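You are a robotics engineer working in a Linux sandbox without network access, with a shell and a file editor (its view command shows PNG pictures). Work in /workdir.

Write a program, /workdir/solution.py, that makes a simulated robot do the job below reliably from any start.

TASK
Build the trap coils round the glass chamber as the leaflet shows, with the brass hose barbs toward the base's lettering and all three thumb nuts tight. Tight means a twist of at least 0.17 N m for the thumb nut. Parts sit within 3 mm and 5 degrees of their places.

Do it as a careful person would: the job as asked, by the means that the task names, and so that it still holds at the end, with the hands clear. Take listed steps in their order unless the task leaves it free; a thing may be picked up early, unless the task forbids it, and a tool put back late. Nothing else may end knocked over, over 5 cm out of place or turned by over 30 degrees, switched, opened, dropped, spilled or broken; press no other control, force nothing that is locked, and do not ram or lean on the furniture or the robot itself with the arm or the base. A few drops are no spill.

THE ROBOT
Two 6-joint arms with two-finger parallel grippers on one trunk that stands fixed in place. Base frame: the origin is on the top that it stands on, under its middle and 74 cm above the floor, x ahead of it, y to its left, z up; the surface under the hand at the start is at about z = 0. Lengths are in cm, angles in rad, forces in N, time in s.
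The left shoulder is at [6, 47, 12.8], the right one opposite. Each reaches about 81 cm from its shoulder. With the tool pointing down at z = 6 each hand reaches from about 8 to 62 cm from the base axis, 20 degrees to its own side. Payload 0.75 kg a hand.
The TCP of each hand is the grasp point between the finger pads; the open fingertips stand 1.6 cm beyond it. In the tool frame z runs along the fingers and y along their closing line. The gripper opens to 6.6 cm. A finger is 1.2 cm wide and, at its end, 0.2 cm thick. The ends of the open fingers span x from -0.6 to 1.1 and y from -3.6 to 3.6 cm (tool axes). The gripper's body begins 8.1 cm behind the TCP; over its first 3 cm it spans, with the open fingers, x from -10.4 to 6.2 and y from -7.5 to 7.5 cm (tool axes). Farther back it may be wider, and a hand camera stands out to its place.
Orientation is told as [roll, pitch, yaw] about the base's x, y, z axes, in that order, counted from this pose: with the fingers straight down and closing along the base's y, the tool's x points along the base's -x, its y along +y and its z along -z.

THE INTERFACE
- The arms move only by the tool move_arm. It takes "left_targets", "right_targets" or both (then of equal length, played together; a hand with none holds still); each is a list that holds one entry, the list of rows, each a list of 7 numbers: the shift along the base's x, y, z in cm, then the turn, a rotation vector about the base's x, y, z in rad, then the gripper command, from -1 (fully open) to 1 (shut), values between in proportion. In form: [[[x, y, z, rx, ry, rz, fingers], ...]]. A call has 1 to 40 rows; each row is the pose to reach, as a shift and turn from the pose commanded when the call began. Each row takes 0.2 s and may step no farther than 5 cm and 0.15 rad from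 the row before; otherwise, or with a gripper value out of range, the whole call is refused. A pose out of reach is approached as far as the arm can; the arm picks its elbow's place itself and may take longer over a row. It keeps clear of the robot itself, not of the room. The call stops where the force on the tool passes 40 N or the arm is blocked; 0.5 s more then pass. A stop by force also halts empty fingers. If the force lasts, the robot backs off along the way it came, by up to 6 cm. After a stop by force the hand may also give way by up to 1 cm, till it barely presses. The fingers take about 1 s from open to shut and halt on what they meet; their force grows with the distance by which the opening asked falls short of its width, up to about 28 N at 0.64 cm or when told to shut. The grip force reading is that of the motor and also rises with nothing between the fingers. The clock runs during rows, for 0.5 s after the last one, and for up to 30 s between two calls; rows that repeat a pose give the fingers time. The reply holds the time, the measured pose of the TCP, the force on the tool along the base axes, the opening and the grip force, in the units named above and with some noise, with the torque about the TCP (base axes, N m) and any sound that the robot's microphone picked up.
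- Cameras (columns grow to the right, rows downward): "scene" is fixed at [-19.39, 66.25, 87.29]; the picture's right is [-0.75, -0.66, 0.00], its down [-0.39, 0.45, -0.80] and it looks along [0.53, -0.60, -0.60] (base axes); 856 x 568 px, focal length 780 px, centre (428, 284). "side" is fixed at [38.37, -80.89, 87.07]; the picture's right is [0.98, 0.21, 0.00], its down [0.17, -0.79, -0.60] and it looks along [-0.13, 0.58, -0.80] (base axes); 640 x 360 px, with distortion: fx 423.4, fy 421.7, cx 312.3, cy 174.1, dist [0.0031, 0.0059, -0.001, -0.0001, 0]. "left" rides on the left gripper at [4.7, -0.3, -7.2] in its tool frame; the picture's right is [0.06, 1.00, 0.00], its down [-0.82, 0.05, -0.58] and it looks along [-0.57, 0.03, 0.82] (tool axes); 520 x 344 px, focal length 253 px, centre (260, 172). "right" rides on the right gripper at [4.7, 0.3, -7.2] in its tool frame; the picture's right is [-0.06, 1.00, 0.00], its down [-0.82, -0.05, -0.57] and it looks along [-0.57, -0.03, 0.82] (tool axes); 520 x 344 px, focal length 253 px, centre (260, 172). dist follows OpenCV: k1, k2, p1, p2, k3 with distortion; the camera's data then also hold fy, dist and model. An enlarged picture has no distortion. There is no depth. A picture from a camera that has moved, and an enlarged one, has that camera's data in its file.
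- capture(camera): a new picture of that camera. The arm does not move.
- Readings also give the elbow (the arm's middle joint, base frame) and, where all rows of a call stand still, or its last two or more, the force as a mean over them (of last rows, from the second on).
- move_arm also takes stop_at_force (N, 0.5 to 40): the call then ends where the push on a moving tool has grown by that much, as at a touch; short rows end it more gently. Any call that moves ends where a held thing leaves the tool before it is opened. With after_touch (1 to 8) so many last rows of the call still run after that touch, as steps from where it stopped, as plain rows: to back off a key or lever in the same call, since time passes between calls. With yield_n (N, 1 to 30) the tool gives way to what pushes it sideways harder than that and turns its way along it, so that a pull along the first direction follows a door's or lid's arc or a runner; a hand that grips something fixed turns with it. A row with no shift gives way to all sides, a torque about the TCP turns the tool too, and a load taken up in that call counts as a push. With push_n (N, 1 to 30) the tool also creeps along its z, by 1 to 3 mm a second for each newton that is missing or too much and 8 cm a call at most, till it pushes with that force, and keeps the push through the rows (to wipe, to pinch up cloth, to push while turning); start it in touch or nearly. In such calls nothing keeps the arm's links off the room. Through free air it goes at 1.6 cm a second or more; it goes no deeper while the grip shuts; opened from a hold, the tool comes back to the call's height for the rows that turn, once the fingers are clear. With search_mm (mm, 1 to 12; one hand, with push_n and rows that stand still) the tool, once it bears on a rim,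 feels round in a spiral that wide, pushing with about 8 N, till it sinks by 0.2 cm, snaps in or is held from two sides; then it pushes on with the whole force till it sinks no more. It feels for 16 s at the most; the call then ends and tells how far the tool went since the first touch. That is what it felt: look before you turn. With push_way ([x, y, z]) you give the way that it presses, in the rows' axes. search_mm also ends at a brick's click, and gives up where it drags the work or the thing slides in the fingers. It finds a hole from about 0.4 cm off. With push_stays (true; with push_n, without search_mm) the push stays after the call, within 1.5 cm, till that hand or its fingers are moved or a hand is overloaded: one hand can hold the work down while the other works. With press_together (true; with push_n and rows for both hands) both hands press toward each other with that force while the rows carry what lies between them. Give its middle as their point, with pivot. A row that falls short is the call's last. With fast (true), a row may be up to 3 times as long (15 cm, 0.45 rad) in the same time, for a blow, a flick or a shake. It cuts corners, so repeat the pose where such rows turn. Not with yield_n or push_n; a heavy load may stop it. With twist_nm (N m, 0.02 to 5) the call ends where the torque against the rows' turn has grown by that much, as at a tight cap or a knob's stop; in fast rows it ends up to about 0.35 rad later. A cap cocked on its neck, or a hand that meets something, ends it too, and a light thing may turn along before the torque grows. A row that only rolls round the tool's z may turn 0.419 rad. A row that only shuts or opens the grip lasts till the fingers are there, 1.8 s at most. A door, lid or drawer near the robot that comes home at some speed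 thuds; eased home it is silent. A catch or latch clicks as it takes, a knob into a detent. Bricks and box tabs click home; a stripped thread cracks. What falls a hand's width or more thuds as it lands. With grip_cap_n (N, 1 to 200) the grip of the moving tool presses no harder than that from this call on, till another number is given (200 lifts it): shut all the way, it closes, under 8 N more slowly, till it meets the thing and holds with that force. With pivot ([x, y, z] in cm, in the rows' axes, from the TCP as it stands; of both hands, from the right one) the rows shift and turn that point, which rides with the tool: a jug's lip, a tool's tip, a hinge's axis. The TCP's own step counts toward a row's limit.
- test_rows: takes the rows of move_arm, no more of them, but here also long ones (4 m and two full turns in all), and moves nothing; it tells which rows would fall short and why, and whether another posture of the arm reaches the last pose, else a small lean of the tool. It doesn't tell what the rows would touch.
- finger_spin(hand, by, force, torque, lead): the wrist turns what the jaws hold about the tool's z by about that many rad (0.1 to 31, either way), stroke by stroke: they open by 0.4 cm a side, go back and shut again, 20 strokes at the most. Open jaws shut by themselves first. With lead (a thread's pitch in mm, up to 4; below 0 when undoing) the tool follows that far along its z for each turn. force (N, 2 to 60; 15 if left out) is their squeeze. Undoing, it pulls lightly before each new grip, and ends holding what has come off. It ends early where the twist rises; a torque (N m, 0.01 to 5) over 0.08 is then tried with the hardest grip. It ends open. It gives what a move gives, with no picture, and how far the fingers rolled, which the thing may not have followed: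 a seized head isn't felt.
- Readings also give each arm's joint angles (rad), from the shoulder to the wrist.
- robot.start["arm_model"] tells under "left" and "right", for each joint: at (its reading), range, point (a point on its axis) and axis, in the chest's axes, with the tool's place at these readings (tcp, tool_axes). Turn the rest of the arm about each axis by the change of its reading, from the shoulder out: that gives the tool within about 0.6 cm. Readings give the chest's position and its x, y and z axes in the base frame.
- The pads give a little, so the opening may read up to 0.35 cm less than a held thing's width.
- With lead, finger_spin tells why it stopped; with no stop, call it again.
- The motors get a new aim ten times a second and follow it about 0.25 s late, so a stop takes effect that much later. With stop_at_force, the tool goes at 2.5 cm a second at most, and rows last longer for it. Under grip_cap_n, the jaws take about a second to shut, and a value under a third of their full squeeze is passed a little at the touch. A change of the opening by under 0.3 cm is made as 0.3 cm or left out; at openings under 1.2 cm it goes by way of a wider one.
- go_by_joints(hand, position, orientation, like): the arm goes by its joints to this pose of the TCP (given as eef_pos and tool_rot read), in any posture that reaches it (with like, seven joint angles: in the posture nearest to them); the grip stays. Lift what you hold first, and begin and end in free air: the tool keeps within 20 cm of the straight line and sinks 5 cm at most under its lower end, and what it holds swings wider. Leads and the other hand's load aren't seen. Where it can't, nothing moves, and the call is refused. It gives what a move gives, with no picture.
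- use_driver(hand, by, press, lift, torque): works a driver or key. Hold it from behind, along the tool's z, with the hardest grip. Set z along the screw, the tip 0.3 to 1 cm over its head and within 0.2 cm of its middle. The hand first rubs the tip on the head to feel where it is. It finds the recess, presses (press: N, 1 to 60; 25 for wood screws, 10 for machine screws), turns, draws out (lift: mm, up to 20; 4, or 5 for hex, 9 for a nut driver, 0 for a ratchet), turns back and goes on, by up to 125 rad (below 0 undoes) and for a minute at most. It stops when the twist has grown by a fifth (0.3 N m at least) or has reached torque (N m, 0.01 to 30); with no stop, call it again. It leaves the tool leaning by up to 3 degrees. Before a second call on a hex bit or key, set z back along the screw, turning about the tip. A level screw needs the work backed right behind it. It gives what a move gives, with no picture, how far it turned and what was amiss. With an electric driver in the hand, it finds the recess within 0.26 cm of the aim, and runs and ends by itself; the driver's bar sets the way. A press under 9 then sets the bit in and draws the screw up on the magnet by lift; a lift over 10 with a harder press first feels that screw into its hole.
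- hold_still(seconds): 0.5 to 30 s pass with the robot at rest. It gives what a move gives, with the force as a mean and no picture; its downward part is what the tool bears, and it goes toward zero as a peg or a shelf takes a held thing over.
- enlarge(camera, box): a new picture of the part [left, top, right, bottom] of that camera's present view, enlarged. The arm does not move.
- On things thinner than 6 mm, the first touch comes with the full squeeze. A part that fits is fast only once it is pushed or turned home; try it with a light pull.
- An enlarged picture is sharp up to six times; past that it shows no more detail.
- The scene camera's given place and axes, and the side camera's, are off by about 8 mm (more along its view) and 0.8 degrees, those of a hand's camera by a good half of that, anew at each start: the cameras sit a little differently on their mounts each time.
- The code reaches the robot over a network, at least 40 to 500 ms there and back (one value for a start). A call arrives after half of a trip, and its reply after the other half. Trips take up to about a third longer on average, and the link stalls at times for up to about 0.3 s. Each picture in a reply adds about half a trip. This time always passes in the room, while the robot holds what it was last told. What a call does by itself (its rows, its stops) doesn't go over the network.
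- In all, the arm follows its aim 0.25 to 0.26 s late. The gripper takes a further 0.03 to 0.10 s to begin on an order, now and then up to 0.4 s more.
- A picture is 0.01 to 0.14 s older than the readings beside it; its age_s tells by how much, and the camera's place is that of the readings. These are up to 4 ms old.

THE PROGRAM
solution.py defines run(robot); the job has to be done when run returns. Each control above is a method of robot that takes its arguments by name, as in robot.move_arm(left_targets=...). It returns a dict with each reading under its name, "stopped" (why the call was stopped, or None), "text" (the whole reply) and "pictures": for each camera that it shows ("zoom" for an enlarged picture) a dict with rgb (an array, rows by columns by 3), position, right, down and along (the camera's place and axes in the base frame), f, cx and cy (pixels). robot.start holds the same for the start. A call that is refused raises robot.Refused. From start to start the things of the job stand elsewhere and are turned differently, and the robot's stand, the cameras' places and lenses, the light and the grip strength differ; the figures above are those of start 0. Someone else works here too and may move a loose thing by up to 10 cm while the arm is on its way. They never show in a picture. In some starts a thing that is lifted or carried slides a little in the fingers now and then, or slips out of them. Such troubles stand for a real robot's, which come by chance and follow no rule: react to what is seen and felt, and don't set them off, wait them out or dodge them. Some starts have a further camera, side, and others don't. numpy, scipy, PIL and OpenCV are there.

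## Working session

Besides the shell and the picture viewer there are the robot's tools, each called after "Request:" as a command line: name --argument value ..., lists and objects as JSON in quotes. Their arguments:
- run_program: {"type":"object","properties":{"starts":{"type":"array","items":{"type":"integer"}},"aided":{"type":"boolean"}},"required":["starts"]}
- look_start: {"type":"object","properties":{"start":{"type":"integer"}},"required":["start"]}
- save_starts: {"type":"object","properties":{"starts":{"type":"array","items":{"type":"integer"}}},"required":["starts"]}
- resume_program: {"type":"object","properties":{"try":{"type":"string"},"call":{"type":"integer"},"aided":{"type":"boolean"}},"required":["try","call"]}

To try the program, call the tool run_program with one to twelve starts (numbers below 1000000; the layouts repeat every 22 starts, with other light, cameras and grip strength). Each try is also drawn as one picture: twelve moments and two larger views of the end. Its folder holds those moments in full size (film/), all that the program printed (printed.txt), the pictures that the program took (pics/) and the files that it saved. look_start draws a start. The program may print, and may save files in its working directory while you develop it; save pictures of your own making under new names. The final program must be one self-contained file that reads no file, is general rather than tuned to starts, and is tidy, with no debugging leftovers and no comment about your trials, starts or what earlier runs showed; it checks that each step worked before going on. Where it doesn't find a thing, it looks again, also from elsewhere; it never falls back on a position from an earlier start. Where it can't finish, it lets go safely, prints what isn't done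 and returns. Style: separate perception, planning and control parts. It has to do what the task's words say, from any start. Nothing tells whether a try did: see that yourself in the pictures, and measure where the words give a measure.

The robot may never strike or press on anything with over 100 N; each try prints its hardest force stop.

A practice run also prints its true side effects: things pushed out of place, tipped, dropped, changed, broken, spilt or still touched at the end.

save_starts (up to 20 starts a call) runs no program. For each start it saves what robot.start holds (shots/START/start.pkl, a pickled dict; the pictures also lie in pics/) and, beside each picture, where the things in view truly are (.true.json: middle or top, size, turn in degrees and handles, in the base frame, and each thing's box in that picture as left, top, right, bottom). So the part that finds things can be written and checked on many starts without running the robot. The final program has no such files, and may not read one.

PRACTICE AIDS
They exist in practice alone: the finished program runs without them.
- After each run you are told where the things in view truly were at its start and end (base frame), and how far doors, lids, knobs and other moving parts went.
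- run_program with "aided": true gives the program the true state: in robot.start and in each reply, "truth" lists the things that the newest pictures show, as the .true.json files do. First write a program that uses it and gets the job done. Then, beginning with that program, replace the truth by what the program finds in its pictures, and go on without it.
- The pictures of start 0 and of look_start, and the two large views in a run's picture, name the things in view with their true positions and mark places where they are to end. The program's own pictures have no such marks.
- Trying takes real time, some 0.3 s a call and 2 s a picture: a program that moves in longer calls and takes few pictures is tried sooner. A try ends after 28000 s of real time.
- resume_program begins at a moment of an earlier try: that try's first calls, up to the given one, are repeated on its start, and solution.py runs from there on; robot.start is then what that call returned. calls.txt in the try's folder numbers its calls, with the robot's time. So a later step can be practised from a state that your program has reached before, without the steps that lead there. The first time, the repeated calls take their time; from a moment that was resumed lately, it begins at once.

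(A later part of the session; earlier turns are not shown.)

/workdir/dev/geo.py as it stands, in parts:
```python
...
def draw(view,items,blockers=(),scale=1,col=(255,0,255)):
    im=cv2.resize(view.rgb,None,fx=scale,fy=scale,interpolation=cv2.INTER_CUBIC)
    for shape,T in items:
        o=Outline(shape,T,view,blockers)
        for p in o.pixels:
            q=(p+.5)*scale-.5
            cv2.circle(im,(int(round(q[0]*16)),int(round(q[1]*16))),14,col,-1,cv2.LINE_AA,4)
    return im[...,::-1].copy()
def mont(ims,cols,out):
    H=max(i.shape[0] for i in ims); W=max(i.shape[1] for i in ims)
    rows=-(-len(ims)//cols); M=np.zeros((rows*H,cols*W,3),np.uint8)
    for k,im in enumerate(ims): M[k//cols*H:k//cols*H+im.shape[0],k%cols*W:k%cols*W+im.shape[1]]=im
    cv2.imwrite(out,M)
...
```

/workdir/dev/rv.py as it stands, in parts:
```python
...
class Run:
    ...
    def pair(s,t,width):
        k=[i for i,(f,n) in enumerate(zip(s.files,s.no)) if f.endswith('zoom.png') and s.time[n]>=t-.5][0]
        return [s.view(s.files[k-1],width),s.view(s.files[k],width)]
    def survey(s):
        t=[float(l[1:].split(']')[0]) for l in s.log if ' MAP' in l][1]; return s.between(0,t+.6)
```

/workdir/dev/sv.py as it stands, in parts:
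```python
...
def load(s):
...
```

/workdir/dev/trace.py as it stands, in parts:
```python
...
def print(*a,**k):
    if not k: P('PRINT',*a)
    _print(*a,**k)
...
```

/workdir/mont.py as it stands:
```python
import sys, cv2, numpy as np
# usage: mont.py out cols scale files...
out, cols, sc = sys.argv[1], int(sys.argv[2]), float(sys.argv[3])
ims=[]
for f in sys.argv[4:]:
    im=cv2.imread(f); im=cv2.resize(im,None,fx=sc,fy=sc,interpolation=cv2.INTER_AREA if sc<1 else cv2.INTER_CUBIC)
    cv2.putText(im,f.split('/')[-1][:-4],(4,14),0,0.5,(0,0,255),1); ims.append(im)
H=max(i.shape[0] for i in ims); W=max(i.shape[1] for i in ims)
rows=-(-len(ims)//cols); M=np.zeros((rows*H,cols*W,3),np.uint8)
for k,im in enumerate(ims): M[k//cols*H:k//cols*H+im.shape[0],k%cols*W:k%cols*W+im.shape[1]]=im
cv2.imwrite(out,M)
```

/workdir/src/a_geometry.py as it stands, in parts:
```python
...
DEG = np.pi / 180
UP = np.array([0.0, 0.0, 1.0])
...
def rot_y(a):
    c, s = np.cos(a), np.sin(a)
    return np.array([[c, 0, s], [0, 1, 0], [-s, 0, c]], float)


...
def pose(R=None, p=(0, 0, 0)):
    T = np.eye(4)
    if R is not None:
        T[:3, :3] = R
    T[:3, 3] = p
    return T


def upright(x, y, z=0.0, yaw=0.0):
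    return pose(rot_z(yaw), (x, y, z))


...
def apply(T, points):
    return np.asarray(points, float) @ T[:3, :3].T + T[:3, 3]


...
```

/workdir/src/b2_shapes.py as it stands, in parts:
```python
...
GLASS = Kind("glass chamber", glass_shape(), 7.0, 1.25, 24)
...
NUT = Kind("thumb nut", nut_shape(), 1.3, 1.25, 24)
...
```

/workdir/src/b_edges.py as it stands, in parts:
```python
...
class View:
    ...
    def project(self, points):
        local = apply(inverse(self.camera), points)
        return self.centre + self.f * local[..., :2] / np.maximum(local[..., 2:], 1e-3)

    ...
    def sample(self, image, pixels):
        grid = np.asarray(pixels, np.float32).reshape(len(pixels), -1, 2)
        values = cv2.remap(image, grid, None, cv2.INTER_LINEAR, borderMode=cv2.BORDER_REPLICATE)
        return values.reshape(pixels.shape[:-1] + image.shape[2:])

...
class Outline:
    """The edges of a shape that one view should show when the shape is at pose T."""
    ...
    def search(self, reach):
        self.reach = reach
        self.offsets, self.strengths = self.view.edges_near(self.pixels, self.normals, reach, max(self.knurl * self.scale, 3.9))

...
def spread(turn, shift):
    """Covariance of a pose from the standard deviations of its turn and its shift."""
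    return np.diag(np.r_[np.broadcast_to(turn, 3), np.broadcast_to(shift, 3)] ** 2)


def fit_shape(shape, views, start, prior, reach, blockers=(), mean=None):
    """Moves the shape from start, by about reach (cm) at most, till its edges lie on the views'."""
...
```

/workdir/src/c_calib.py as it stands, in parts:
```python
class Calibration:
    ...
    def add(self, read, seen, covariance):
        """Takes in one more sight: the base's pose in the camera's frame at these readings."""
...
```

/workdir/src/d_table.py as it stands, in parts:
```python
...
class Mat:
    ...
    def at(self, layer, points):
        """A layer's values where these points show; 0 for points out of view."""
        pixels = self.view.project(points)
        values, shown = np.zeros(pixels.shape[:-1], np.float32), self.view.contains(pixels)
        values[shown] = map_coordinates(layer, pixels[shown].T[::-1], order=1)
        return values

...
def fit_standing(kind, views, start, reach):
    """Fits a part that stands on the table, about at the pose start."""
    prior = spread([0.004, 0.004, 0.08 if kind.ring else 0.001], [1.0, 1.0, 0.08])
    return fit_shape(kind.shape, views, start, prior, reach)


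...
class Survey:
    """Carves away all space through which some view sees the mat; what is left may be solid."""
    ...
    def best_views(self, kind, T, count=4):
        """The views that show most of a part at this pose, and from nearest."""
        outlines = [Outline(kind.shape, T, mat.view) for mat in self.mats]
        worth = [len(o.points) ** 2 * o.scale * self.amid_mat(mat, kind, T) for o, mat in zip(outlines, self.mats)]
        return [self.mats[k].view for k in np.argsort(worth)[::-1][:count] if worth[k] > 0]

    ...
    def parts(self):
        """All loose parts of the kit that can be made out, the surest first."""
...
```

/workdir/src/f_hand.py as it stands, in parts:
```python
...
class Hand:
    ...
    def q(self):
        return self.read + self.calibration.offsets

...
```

Request:
run_program --starts '[0,3,7,11]' --aided true

```text
start 0: the program ran to its end; ended at 360 s after 177 calls; force stops 0; side effects: none; picture: runs/023_start0/film.png
truly, at the start (base frame, cm): cooling plate middle [16.7, -11.2, 0.5], turned 150.0 degrees; magnet coil middle [38.4, -2.9, 0.9], turned 172.0 degrees; cooling plate middle [16.4, -30.9, 0.5], turned -80.0 degrees; magnet coil middle [45.2, -34.7, 0.9], turned -90.0 degrees; glass trap chamber middle [30.7, -27.0, 3.5], turned -97.0 degrees; spacer middle [41.4, 5.7, 1.8], turned 166.0 degrees; spacer middle [49.5, 6.9, 1.8], turned -164.0 degrees; spacer middle [49.6, -16.7, 1.8], turned 144.0 degrees; thumb nut middle [49.7, -48.7, 0.7], turned 9.0 degrees; thumb nut middle [36.6, -38.2, 0.7], turned 102.0 degrees; thumb nut middle [55.6, -47.1, 0.7], turned 87.0 degrees; heater sleeve middle [35.8, 47.8, 2.9], turned -90.0 degrees; narrow shield tube middle [45.8,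 50.3, 4.5], turned -90.0 degrees; wide shield lid middle [28.8, 57.3, 0.8], turned -90.0 degrees; vapour cell middle [27.3, 22.8, 2.5], turned -90.0 degrees; copper solenoid middle [36.8, 21.8, 3.8], turned -90.0 degrees
truly, at the end (base frame, cm): cooling plate middle [16.7, -11.2, 0.5], turned 150.0 degrees; magnet coil middle [38.4, -2.9, 0.9], turned 172.0 degrees; cooling plate middle [16.4, -30.9, 0.5], turned -80.0 degrees; magnet coil middle [45.2, -34.7, 0.9], turned -90.0 degrees; glass trap chamber middle [29.3, -27.0, 1.8], turned -161.0 degrees; spacer middle [41.4, 5.4, 1.8], turned 155.0 degrees; spacer middle [49.5, 6.9, 1.8], turned -164.0 degrees; spacer middle [50.8, -18.3, 0.7], turned -146.0 degrees; thumb nut middle [44.4, -55.6, 0.7], turned 154.0 degrees; thumb nut middle [36.6, -38.2, 0.7], turned 97.0 degrees; thumb nut middle [55.6, -47.1, 0.7], turned 87.0 degrees; heater sleeve middle [35.8, 47.8, 2.9], turned -90.0 degrees; narrow shield tube middle [45.8, 50.3, 4.5], turned -90.0 degrees; wide shield lid middle [28.8, 57.3, 0.8], turned -90.0 degrees; swab tube middle [31.3, -66.0, 4.9], turned -90.0 degrees; lens brush middle [23.8, -66.0, 5.2], turned -90.0 degrees

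start 3: the program ran to its end; ended at 384 s after 187 calls; force stops 0; side effects: none; picture: runs/023_start3/film.png
truly, at the start (base frame, cm): cooling plate middle [12.9, -13.3, 0.5], turned -53.0 degrees; magnet coil middle [42.3, -4.6, 0.9], turned -104.0 degrees; cooling plate middle [24.6, -37.3, 0.5], turned -80.0 degrees; magnet coil middle [45.0, -35.1, 0.9], turned -94.0 degrees; glass trap chamber middle [49.0, -51.0, 3.5], turned 60.0 degrees; spacer middle [29.2, 3.4, 1.8], turned 13.0 degrees; spacer middle [52.2, 6.1, 1.8], turned -154.0 degrees; spacer middle [37.2, 16.8, 1.8], turned -121.0 degrees; thumb nut middle [45.1, -26.3, 0.7], turned -87.0 degrees; thumb nut middle [34.8, -48.3, 0.7], turned 163.0 degrees; thumb nut middle [22.6, -48.5, 0.7], turned -170.0 degrees; narrow shield tube middle [45.8, 50.3, 4.5], turned -90.0 degrees; heater sleeve middle [35.8, 47.8, 2.9], turned -90.0 degrees; wide shield lid middle [28.8, 57.3, 0.8], turned -90.0 degrees; leaflet middle [62.2, 35.3, 13.3], turned -90.0 degrees; swab tube middle [31.3, -66.0, 4.9], turned -90.0 degrees
truly, at the end (base frame, cm): cooling plate middle [12.9, -13.3, 0.5], turned -53.0 degrees; magnet coil middle [42.3, -4.6, 0.9], turned -104.0 degrees; cooling plate middle [24.6, -37.3, 0.5], turned -80.0 degrees; magnet coil middle [45.0, -35.1, 0.9], turned -94.0 degrees; glass trap chamber middle [48.9, -50.9, 3.5], turned 59.0 degrees; spacer middle [26.4, 4.6, 0.7], turned 87.0 degrees; spacer middle [48.3, 4.5, 0.7], turned -172.0 degrees; spacer middle [37.2, 16.8, 1.8], turned -121.0 degrees; thumb nut middle [51.7, -28.9, 0.9], turned -90.0 degrees; thumb nut middle [34.9, -48.6, 0.7], turned 166.0 degrees; thumb nut middle [22.6, -48.5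, 0.7], turned -170.0 degrees; narrow shield tube middle [45.8, 50.3, 4.5], turned -90.0 degrees; heater sleeve middle [35.8, 47.8, 2.9], turned -90.0 degrees; wide shield lid middle [28.8, 57.3, 0.8], turned -90.0 degrees; leaflet middle [62.2, 35.3, 13.3], turned -90.0 degrees; swab tube middle [31.3, -66.0, 4.9], turned -90.0 degrees

start 7: the program ran to its end; ended at 414 s after 177 calls; force stops 0; side effects: none; picture: runs/023_start7/film.png
truly, at the start (base frame, cm): cooling plate middle [21.3, 1.7, 0.5], turned 11.0 degrees; magnet coil middle [41.8, 3.4, 0.9], turned -89.0 degrees; cooling plate middle [28.7, -46.6, 0.5], turned 93.0 degrees; magnet coil middle [48.3, -53.1, 0.9], turned -173.0 degrees; glass trap chamber middle [34.7, -7.2, 3.5], turned -124.0 degrees; spacer middle [19.2, -12.4, 1.8], turned 37.0 degrees; spacer middle [11.4, 1.5, 1.8], turned -4.0 degrees; spacer middle [43.9, -6.3, 1.8], turned 78.0 degrees; thumb nut middle [34.4, -34.6, 0.7], turned 1.0 degrees; thumb nut middle [17.4, -23.6, 0.7], turned 161.0 degrees; thumb nut middle [27.4, -8.6, 0.7], turned 177.0 degrees; narrow shield tube middle [45.8, 50.3, 4.5], turned -90.0 degrees; heater sleeve middle [35.8, 47.8, 2.9], turned -90.0 degrees; wide shield lid middle [28.8, 57.3, 0.8], turned -90.0 degrees; leaflet middle [62.2, 35.3, 13.3], turned -90.0 degrees; copper solenoid middle [36.8, 21.8, 3.8], turned -90.0 degrees
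truly, at the end (base frame, cm): cooling plate middle [21.3, 1.7, 0.5], turned 11.0 degrees; magnet coil middle [41.8, 3.4, 0.9], turned -89.0 degrees; cooling plate middle [28.7, -46.6, 0.5], turned 93.0 degrees; magnet coil middle [48.3, -53.1, 0.9], turned -173.0 degrees; glass trap chamber middle [34.5, -7.4, 3.5], turned -128.0 degrees; spacer middle [10.5, -9.8, 0.7], turned 82.0 degrees; spacer middle [11.4, 1.5, 1.8], turned -4.0 degrees; spacer middle [46.6, -12.5, 0.7], turned -147.0 degrees; thumb nut middle [34.1, -34.4, 0.7], turned 2.0 degrees; thumb nut middle [13.5, -30.4, 0.7], turned -179.0 degrees; thumb nut middle [27.4, -8.6, 0.7], turned 177.0 degrees; narrow shield tube middle [45.8, 50.3, 4.5], turned -90.0 degrees; heater sleeve middle [35.8, 47.8, 2.9], turned -90.0 degrees; wide shield lid middle [28.8, 57.3, 0.8], turned -90.0 degrees; leaflet middle [62.2, 35.3, 13.3], turned -90.0 degrees; copper solenoid middle [36.8, 21.8, 3.8], turned -90.0 degrees

start 11: the program ran to its end; ended at 397 s after 177 calls; force stops 0; side effects: none; picture: runs/023_start11/film.png
truly, at the start (base frame, cm): cooling plate middle [25.0, 1.9, 0.5], turned -45.0 degrees; magnet coil middle [15.7, -14.8, 0.9], turned -156.0 degrees; cooling plate middle [16.9, -32.4, 0.5], turned -52.0 degrees; magnet coil middle [39.4, -55.0, 0.9], turned 146.0 degrees; glass trap chamber middle [46.3, -8.7, 3.5], turned 64.0 degrees; spacer middle [36.5, -4.6, 1.8], turned 129.0 degrees; spacer middle [39.5, -10.0, 1.8], turned 137.0 degrees; spacer middle [48.1, -18.5, 1.8], turned -97.0 degrees; thumb nut middle [46.7, -29.6, 0.7], turned 110.0 degrees; thumb nut middle [47.7, -35.0, 0.7], turned -65.0 degrees; thumb nut middle [39.3, -35.9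, 0.7], turned 49.0 degrees; narrow shield tube middle [45.8, 50.3, 4.5], turned -90.0 degrees; heater sleeve middle [35.8, 47.8, 2.9], turned -90.0 degrees; wide shield lid middle [28.8, 57.2, 0.8], turned -90.0 degrees; leaflet middle [62.2, 35.3, 13.3], turned -90.0 degrees; swab tube middle [31.3, -66.0, 4.9], turned -90.0 degrees
truly, at the end (base frame, cm): cooling plate middle [25.0, 1.9, 0.5], turned -45.0 degrees; magnet coil middle [15.7, -14.8, 0.9], turned -156.0 degrees; cooling plate middle [16.9, -32.4, 0.5], turned -52.0 degrees; magnet coil middle [39.4, -55.0, 0.9], turned 146.0 degrees; glass trap chamber middle [46.3, -8.9, 3.5], turned 61.0 degrees; spacer middle [34.7, -7.8, 0.7], turned 150.0 degrees; spacer middle [29.9, -2.0, 0.7], turned -131.0 degrees; spacer middle [48.1, -18.5, 1.8], turned -97.0 degrees; thumb nut middle [48.1, -24.5, 0.7], turned 76.0 degrees; thumb nut middle [47.7, -35.0, 0.7], turned -65.0 degrees; thumb nut middle [39.2, -36.0, 0.7], turned 53.0 degrees; narrow shield tube middle [45.8, 50.3, 4.5], turned -90.0 degrees; heater sleeve middle [35.8, 47.8, 2.9], turned -90.0 degrees; wide shield lid middle [28.8, 57.2, 0.8], turned -90.0 degrees; leaflet middle [62.2, 35.3, 13.3], turned -90.0 degrees; swab tube middle [31.3, -66.0, 4.9], turned -90.0 degrees
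```

```bash
cd /workdir && for n in 0 3 7 11; do python3 - $n <<'PY'
import pickle,sys
T,t0,t1=pickle.load(open(f'/workdir/runs/023_start{sys.argv[1]}/drop.pkl','rb'))
print(sys.argv[1],t0,t1,[(t['name'][:6],t['centre'],t['yaw'],t['tilt']) for t in T if t['tilt']])
PY
grep -h "MAP\|CK" runs/023_start$n/out.txt | tail -2; done; python3 mont.py /tmp/m.jpg 2 0.9 $(for n in 0 3 7 11; do ls runs/023_start$n/pics/*scene.png | tail -1; done)
```

```text
0 292.0 350.0 [('glass ', [29.3, -27.0, 1.8], -161.0, 81), ('spacer', [50.8, -18.3, 0.7], -146.0, 90), ('thumb ', [44.4, -55.6, 0.7], 154.0, 180)]
[350] MAP coi0.91[ 4. 17.] thu0.89[  2. -19.] thu0.89[ 10. -37.] coo0.89[-18. -12.] coo0.86[-18.   8.] spa0.84[ 7. 24.] spa0.81[15. 26.] thu0.81[ 21. -28.] coi0.80[  9. -16.]
[360] CK 177 dropped
3 317.2 374.5 [('spacer', [26.4, 4.6, 0.7], 87.0, 90), ('spacer', [48.3, 4.5, 0.7], -172.0, 90), ('thumb ', [51.7, -28.9, 0.9], -90.0, 28)]
[374] MAP thu0.91[  0. -30.] coo0.89[-22.   5.] coo0.87[-10. -19.] coi0.86[ 7. 14.] thu0.82[-12. -30.] coi0.80[  9. -16.] spa0.64[ 2. 36.] thu0.62[ 17. -10.] gla0.62[ 14. -32.]
[384] CK 187 dropped
7 337.1 403.6 [('spacer', [10.5, -9.8, 0.7], 82.0, 90), ('spacer', [46.6, -12.5, 0.7], -147.0, 90)]
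[404] MAP coo0.90[ -6. -28.] thu0.89[-21. -12.] coi0.87[ 6. 22.] thu0.87[-7. 10.] spa0.87[-23.  20.] thu0.86[ -1. -16.] coo0.80[-14.  20.] coi0.78[ 13. -33.] gla0.57[-0. 11.]
[414] CK 177 dropped
11 325.8 387.0 [('spacer', [34.7, -7.8, 0.7], 150.0, 90), ('spacer', [29.9, -2.0, 0.7], -131.0, 90), ('thumb ', [48.1, -24.5, 0.7], 76.0, 180)]
[387] MAP coo0.89[-18. -14.] thu0.88[  4. -17.] coi0.85[-19.   5.] coi0.83[  5. -35.] thu0.83[ 13. -16.] spa0.83[13.  0.] coo0.80[-10.  21.] thu0.73[13. -6.] gla0.59[11. 10.]
[397] CK 177 dropped
```

View /tmp/m.jpg

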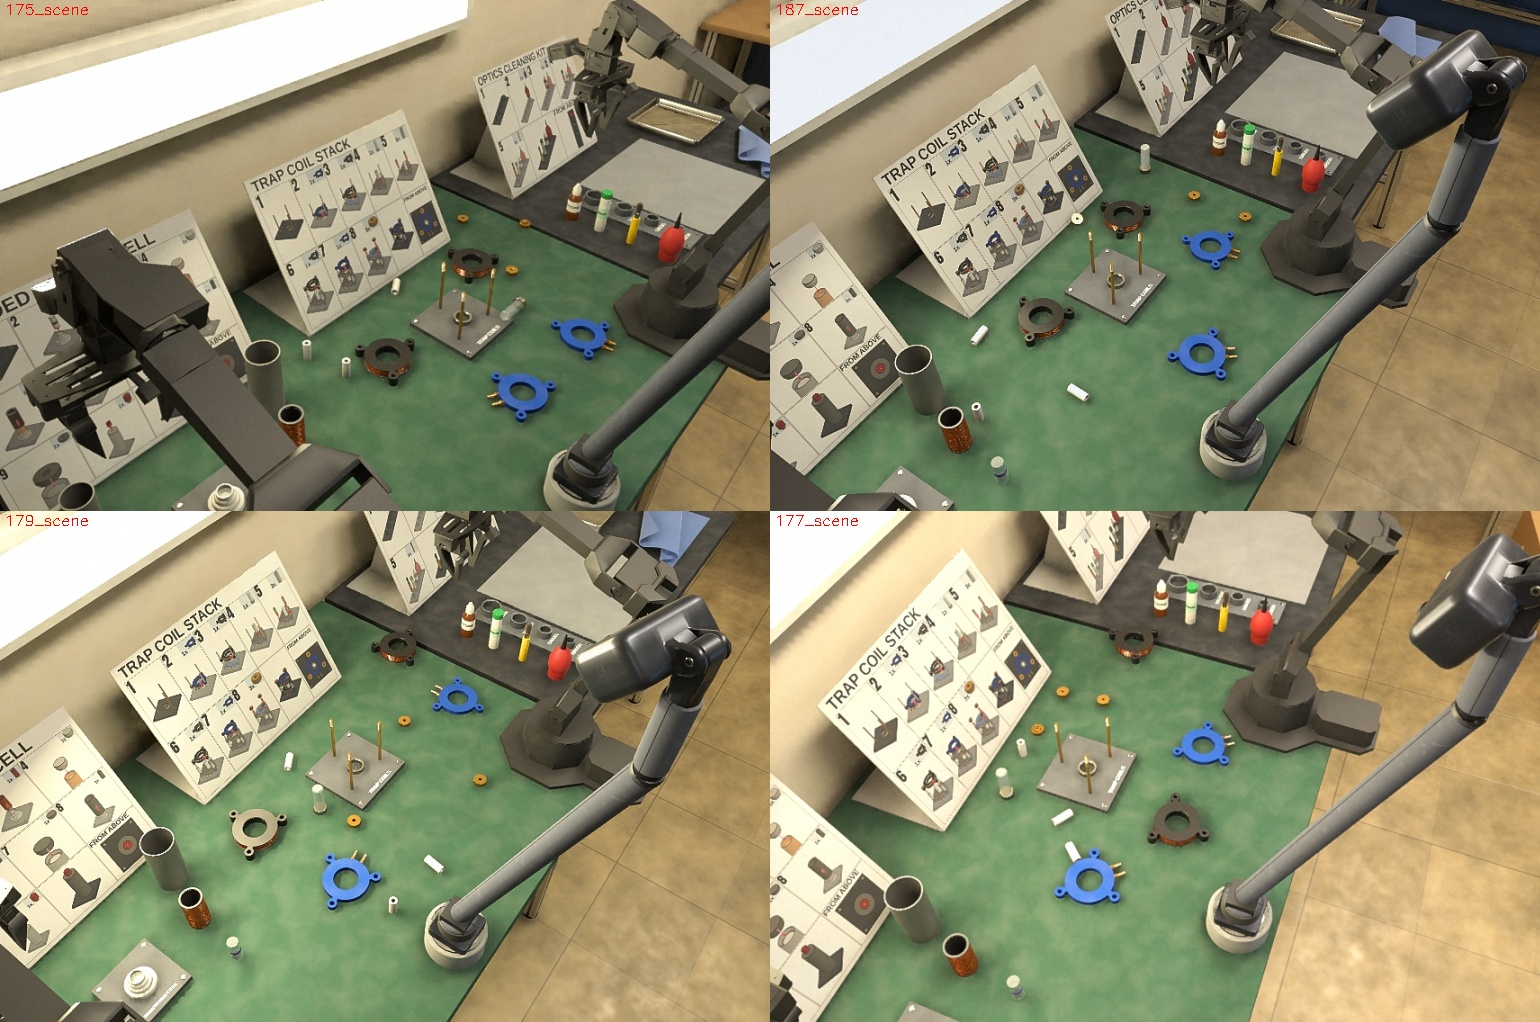

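```bash
cd /workdir && for r in 021 022; do for d in runs/${r}_*; do grep MAP $d/out.txt | sed -n 2p | grep -o "gla0.[0-9]*" | tr '\n' ' '; done; echo; done; cat > /tmp/g.py <<'PY'
exec(open('/workdir/dev/rv.py').read())
r=Run('022_start32'); ims=[]
for t,w,p in((1580,3.8,(0.74,-33.4)),(1594,2.35,None)):
    vs=r.pair(t,w); v=vs[1]
    T=upright(0.74,-33.4,-.35) if p else upright(.85,-33.38,3.62)
    f=fit_shape(NUT.shape,vs,T,spread(.02,.5),.3); F=f.T@pose(rot_y(np.pi),(0,0,1.7))
    # radial profile of edge strength in the plane of the boss's end
    for z in (0,.4):
        a=np.arange(0,360,5)*DEG; R=np.arange(.25,1.0,.02)
        px=v.project(apply(F,np.dstack([R[:,None]*np.cos(a),R[:,None]*np.sin(a),z+0*R[:,None]*a])))
        val=v.sample(v.tone,px); g=np.linalg.norm(np.diff(val,axis=0),axis=2); s=np.median(g,1)
        print(t,z,[(round(R[k]+.01,2),round(float(s[k]),1)) for k in range(1,len(s)-1) if s[k]>max(s[k-1],s[k+1]) and s[k]>1])
PY
python3 /tmp/g.py
```

```text
gla0.63 gla0.66 gla0.68 gla0.68 gla0.65 gla0.66 gla0.65 gla0.72 gla0.65 gla0.68 gla0.78 gla0.75 
gla0.63 gla0.66 gla0.71 gla0.61 gla0.63 gla0.57 gla0.57 gla0.67 gla0.68 gla0.73 gla0.54 gla0.63 
1580 0 [(np.float64(0.32), 42.6), (np.float64(0.42), 19.2), (np.float64(0.68), 9.2), (np.float64(0.72), 5.2), (np.float64(0.94), 1.1)]
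1580 0.4 [(np.float64(0.32), 37.0), (np.float64(0.72), 6.0), (np.float64(0.86), 1.1), (np.float64(0.92), 1.1), (np.float64(0.96), 1.0)]
1594 0 [(np.float64(0.28), 10.3), (np.float64(0.34), 22.2), (np.float64(0.42), 20.1), (np.float64(0.56), 1.2), (np.float64(0.68), 15.0), (np.float64(0.72), 6.4), (np.float64(0.8), 1.7), (np.float64(0.92), 1.4)]
1594 0.4 [(np.float64(0.32), 19.3), (np.float64(0.4), 17.7), (np.float64(0.52), 1.5), (np.float64(0.58), 1.3), (np.float64(0.7), 7.8), (np.float64(0.88), 1.5)]
```

```bash
cd /workdir && cat > /tmp/g.py <<'PY'
exec(open('/workdir/dev/rv.py').read())
from multiprocessing import Pool
B=np.cumsum([20,20,24,24,24,40,12])
def groups(vs,T):
    F=np.zeros(7);E=np.zeros(7)
    for v in vs:
        o=Outline(GLASS.shape,T,v); o.search(3.)
        ok=np.any((np.abs(o.offsets)<max(1,min(.03*o.scale,2.5)))&(o.strengths>.15),1); g=np.searchsorted(B,o.index,'right')
        np.add.at(F,g,ok); np.add.at(E,g,1)
    return F,E
def one(name):
    r=Run(name); S=Survey(r.survey()); p=[p for p in S.parts() if p.kind is GLASS]; 
    g=p[0]; vs=S.best_views(GLASS,g.T); f=fit_standing(GLASS,vs,g.T,.3); F,E=groups(vs,f.T)
    v=vs[0]; c=v.project(apply(f.T,3.5*UP)).astype(int); im=draw(v,[(GLASS.shape,f.T)],scale=5); raw=cv2.resize(v.rgb[...,::-1],None,fx=5,fy=5,interpolation=cv2.INTER_CUBIC)
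    crop=lambda a:cv2.getRectSubPix(a,(260,300),(float(c[0]*5),float(c[1]*5)))
    return f'{name} {[round(q.support,2) for q in p]} {F/np.maximum(E,1)} {E} {f.T[2,3]:.2f}',crop(np.ascontiguousarray(raw)),crop(im)
R=Pool(2).map(one,['022_start'+str(n) for n in(14,17,19,22,32,35)])
for x in R: print(x[0])
mont([x[1] for x in R]+[x[2] for x in R],6,'/tmp/m.jpg')
PY
python3 /tmp/g.py
```

```text
022_start14 [np.float64(0.64)] [0.5  0.99 0.04 0.98 0.46 0.63 0.77] [ 80.  80.  55.  66.  52. 160.  48.] 0.05
022_start17 [np.float64(0.61)] [0.5  1.   0.02 0.99 0.06 0.68 0.6 ] [ 80.  80.  55.  68.  53. 160.  48.] 0.05
022_start19 [np.float64(0.59)] [0.33 0.73 0.11 0.93 0.35 0.69 0.65] [ 80.  74.  54.  67.  54. 158.  48.] 0.04
022_start22 [np.float64(0.55)] [0.23 0.93 0.29 0.92 0.48 0.37 0.79] [ 80.  80.  52.  64.  50. 160.  48.] 0.03
022_start32 [np.float64(0.57)] [0.25 0.9  0.   0.92 0.42 0.66 0.65] [ 80.  80.  54.  66.  50. 160.  48.] -0.02
022_start35 [np.float64(0.62)] [0.26 0.92 0.18 0.83 0.78 0.61 0.71] [ 74.  72.  49.  64.  49. 160.  48.] 0.04
```

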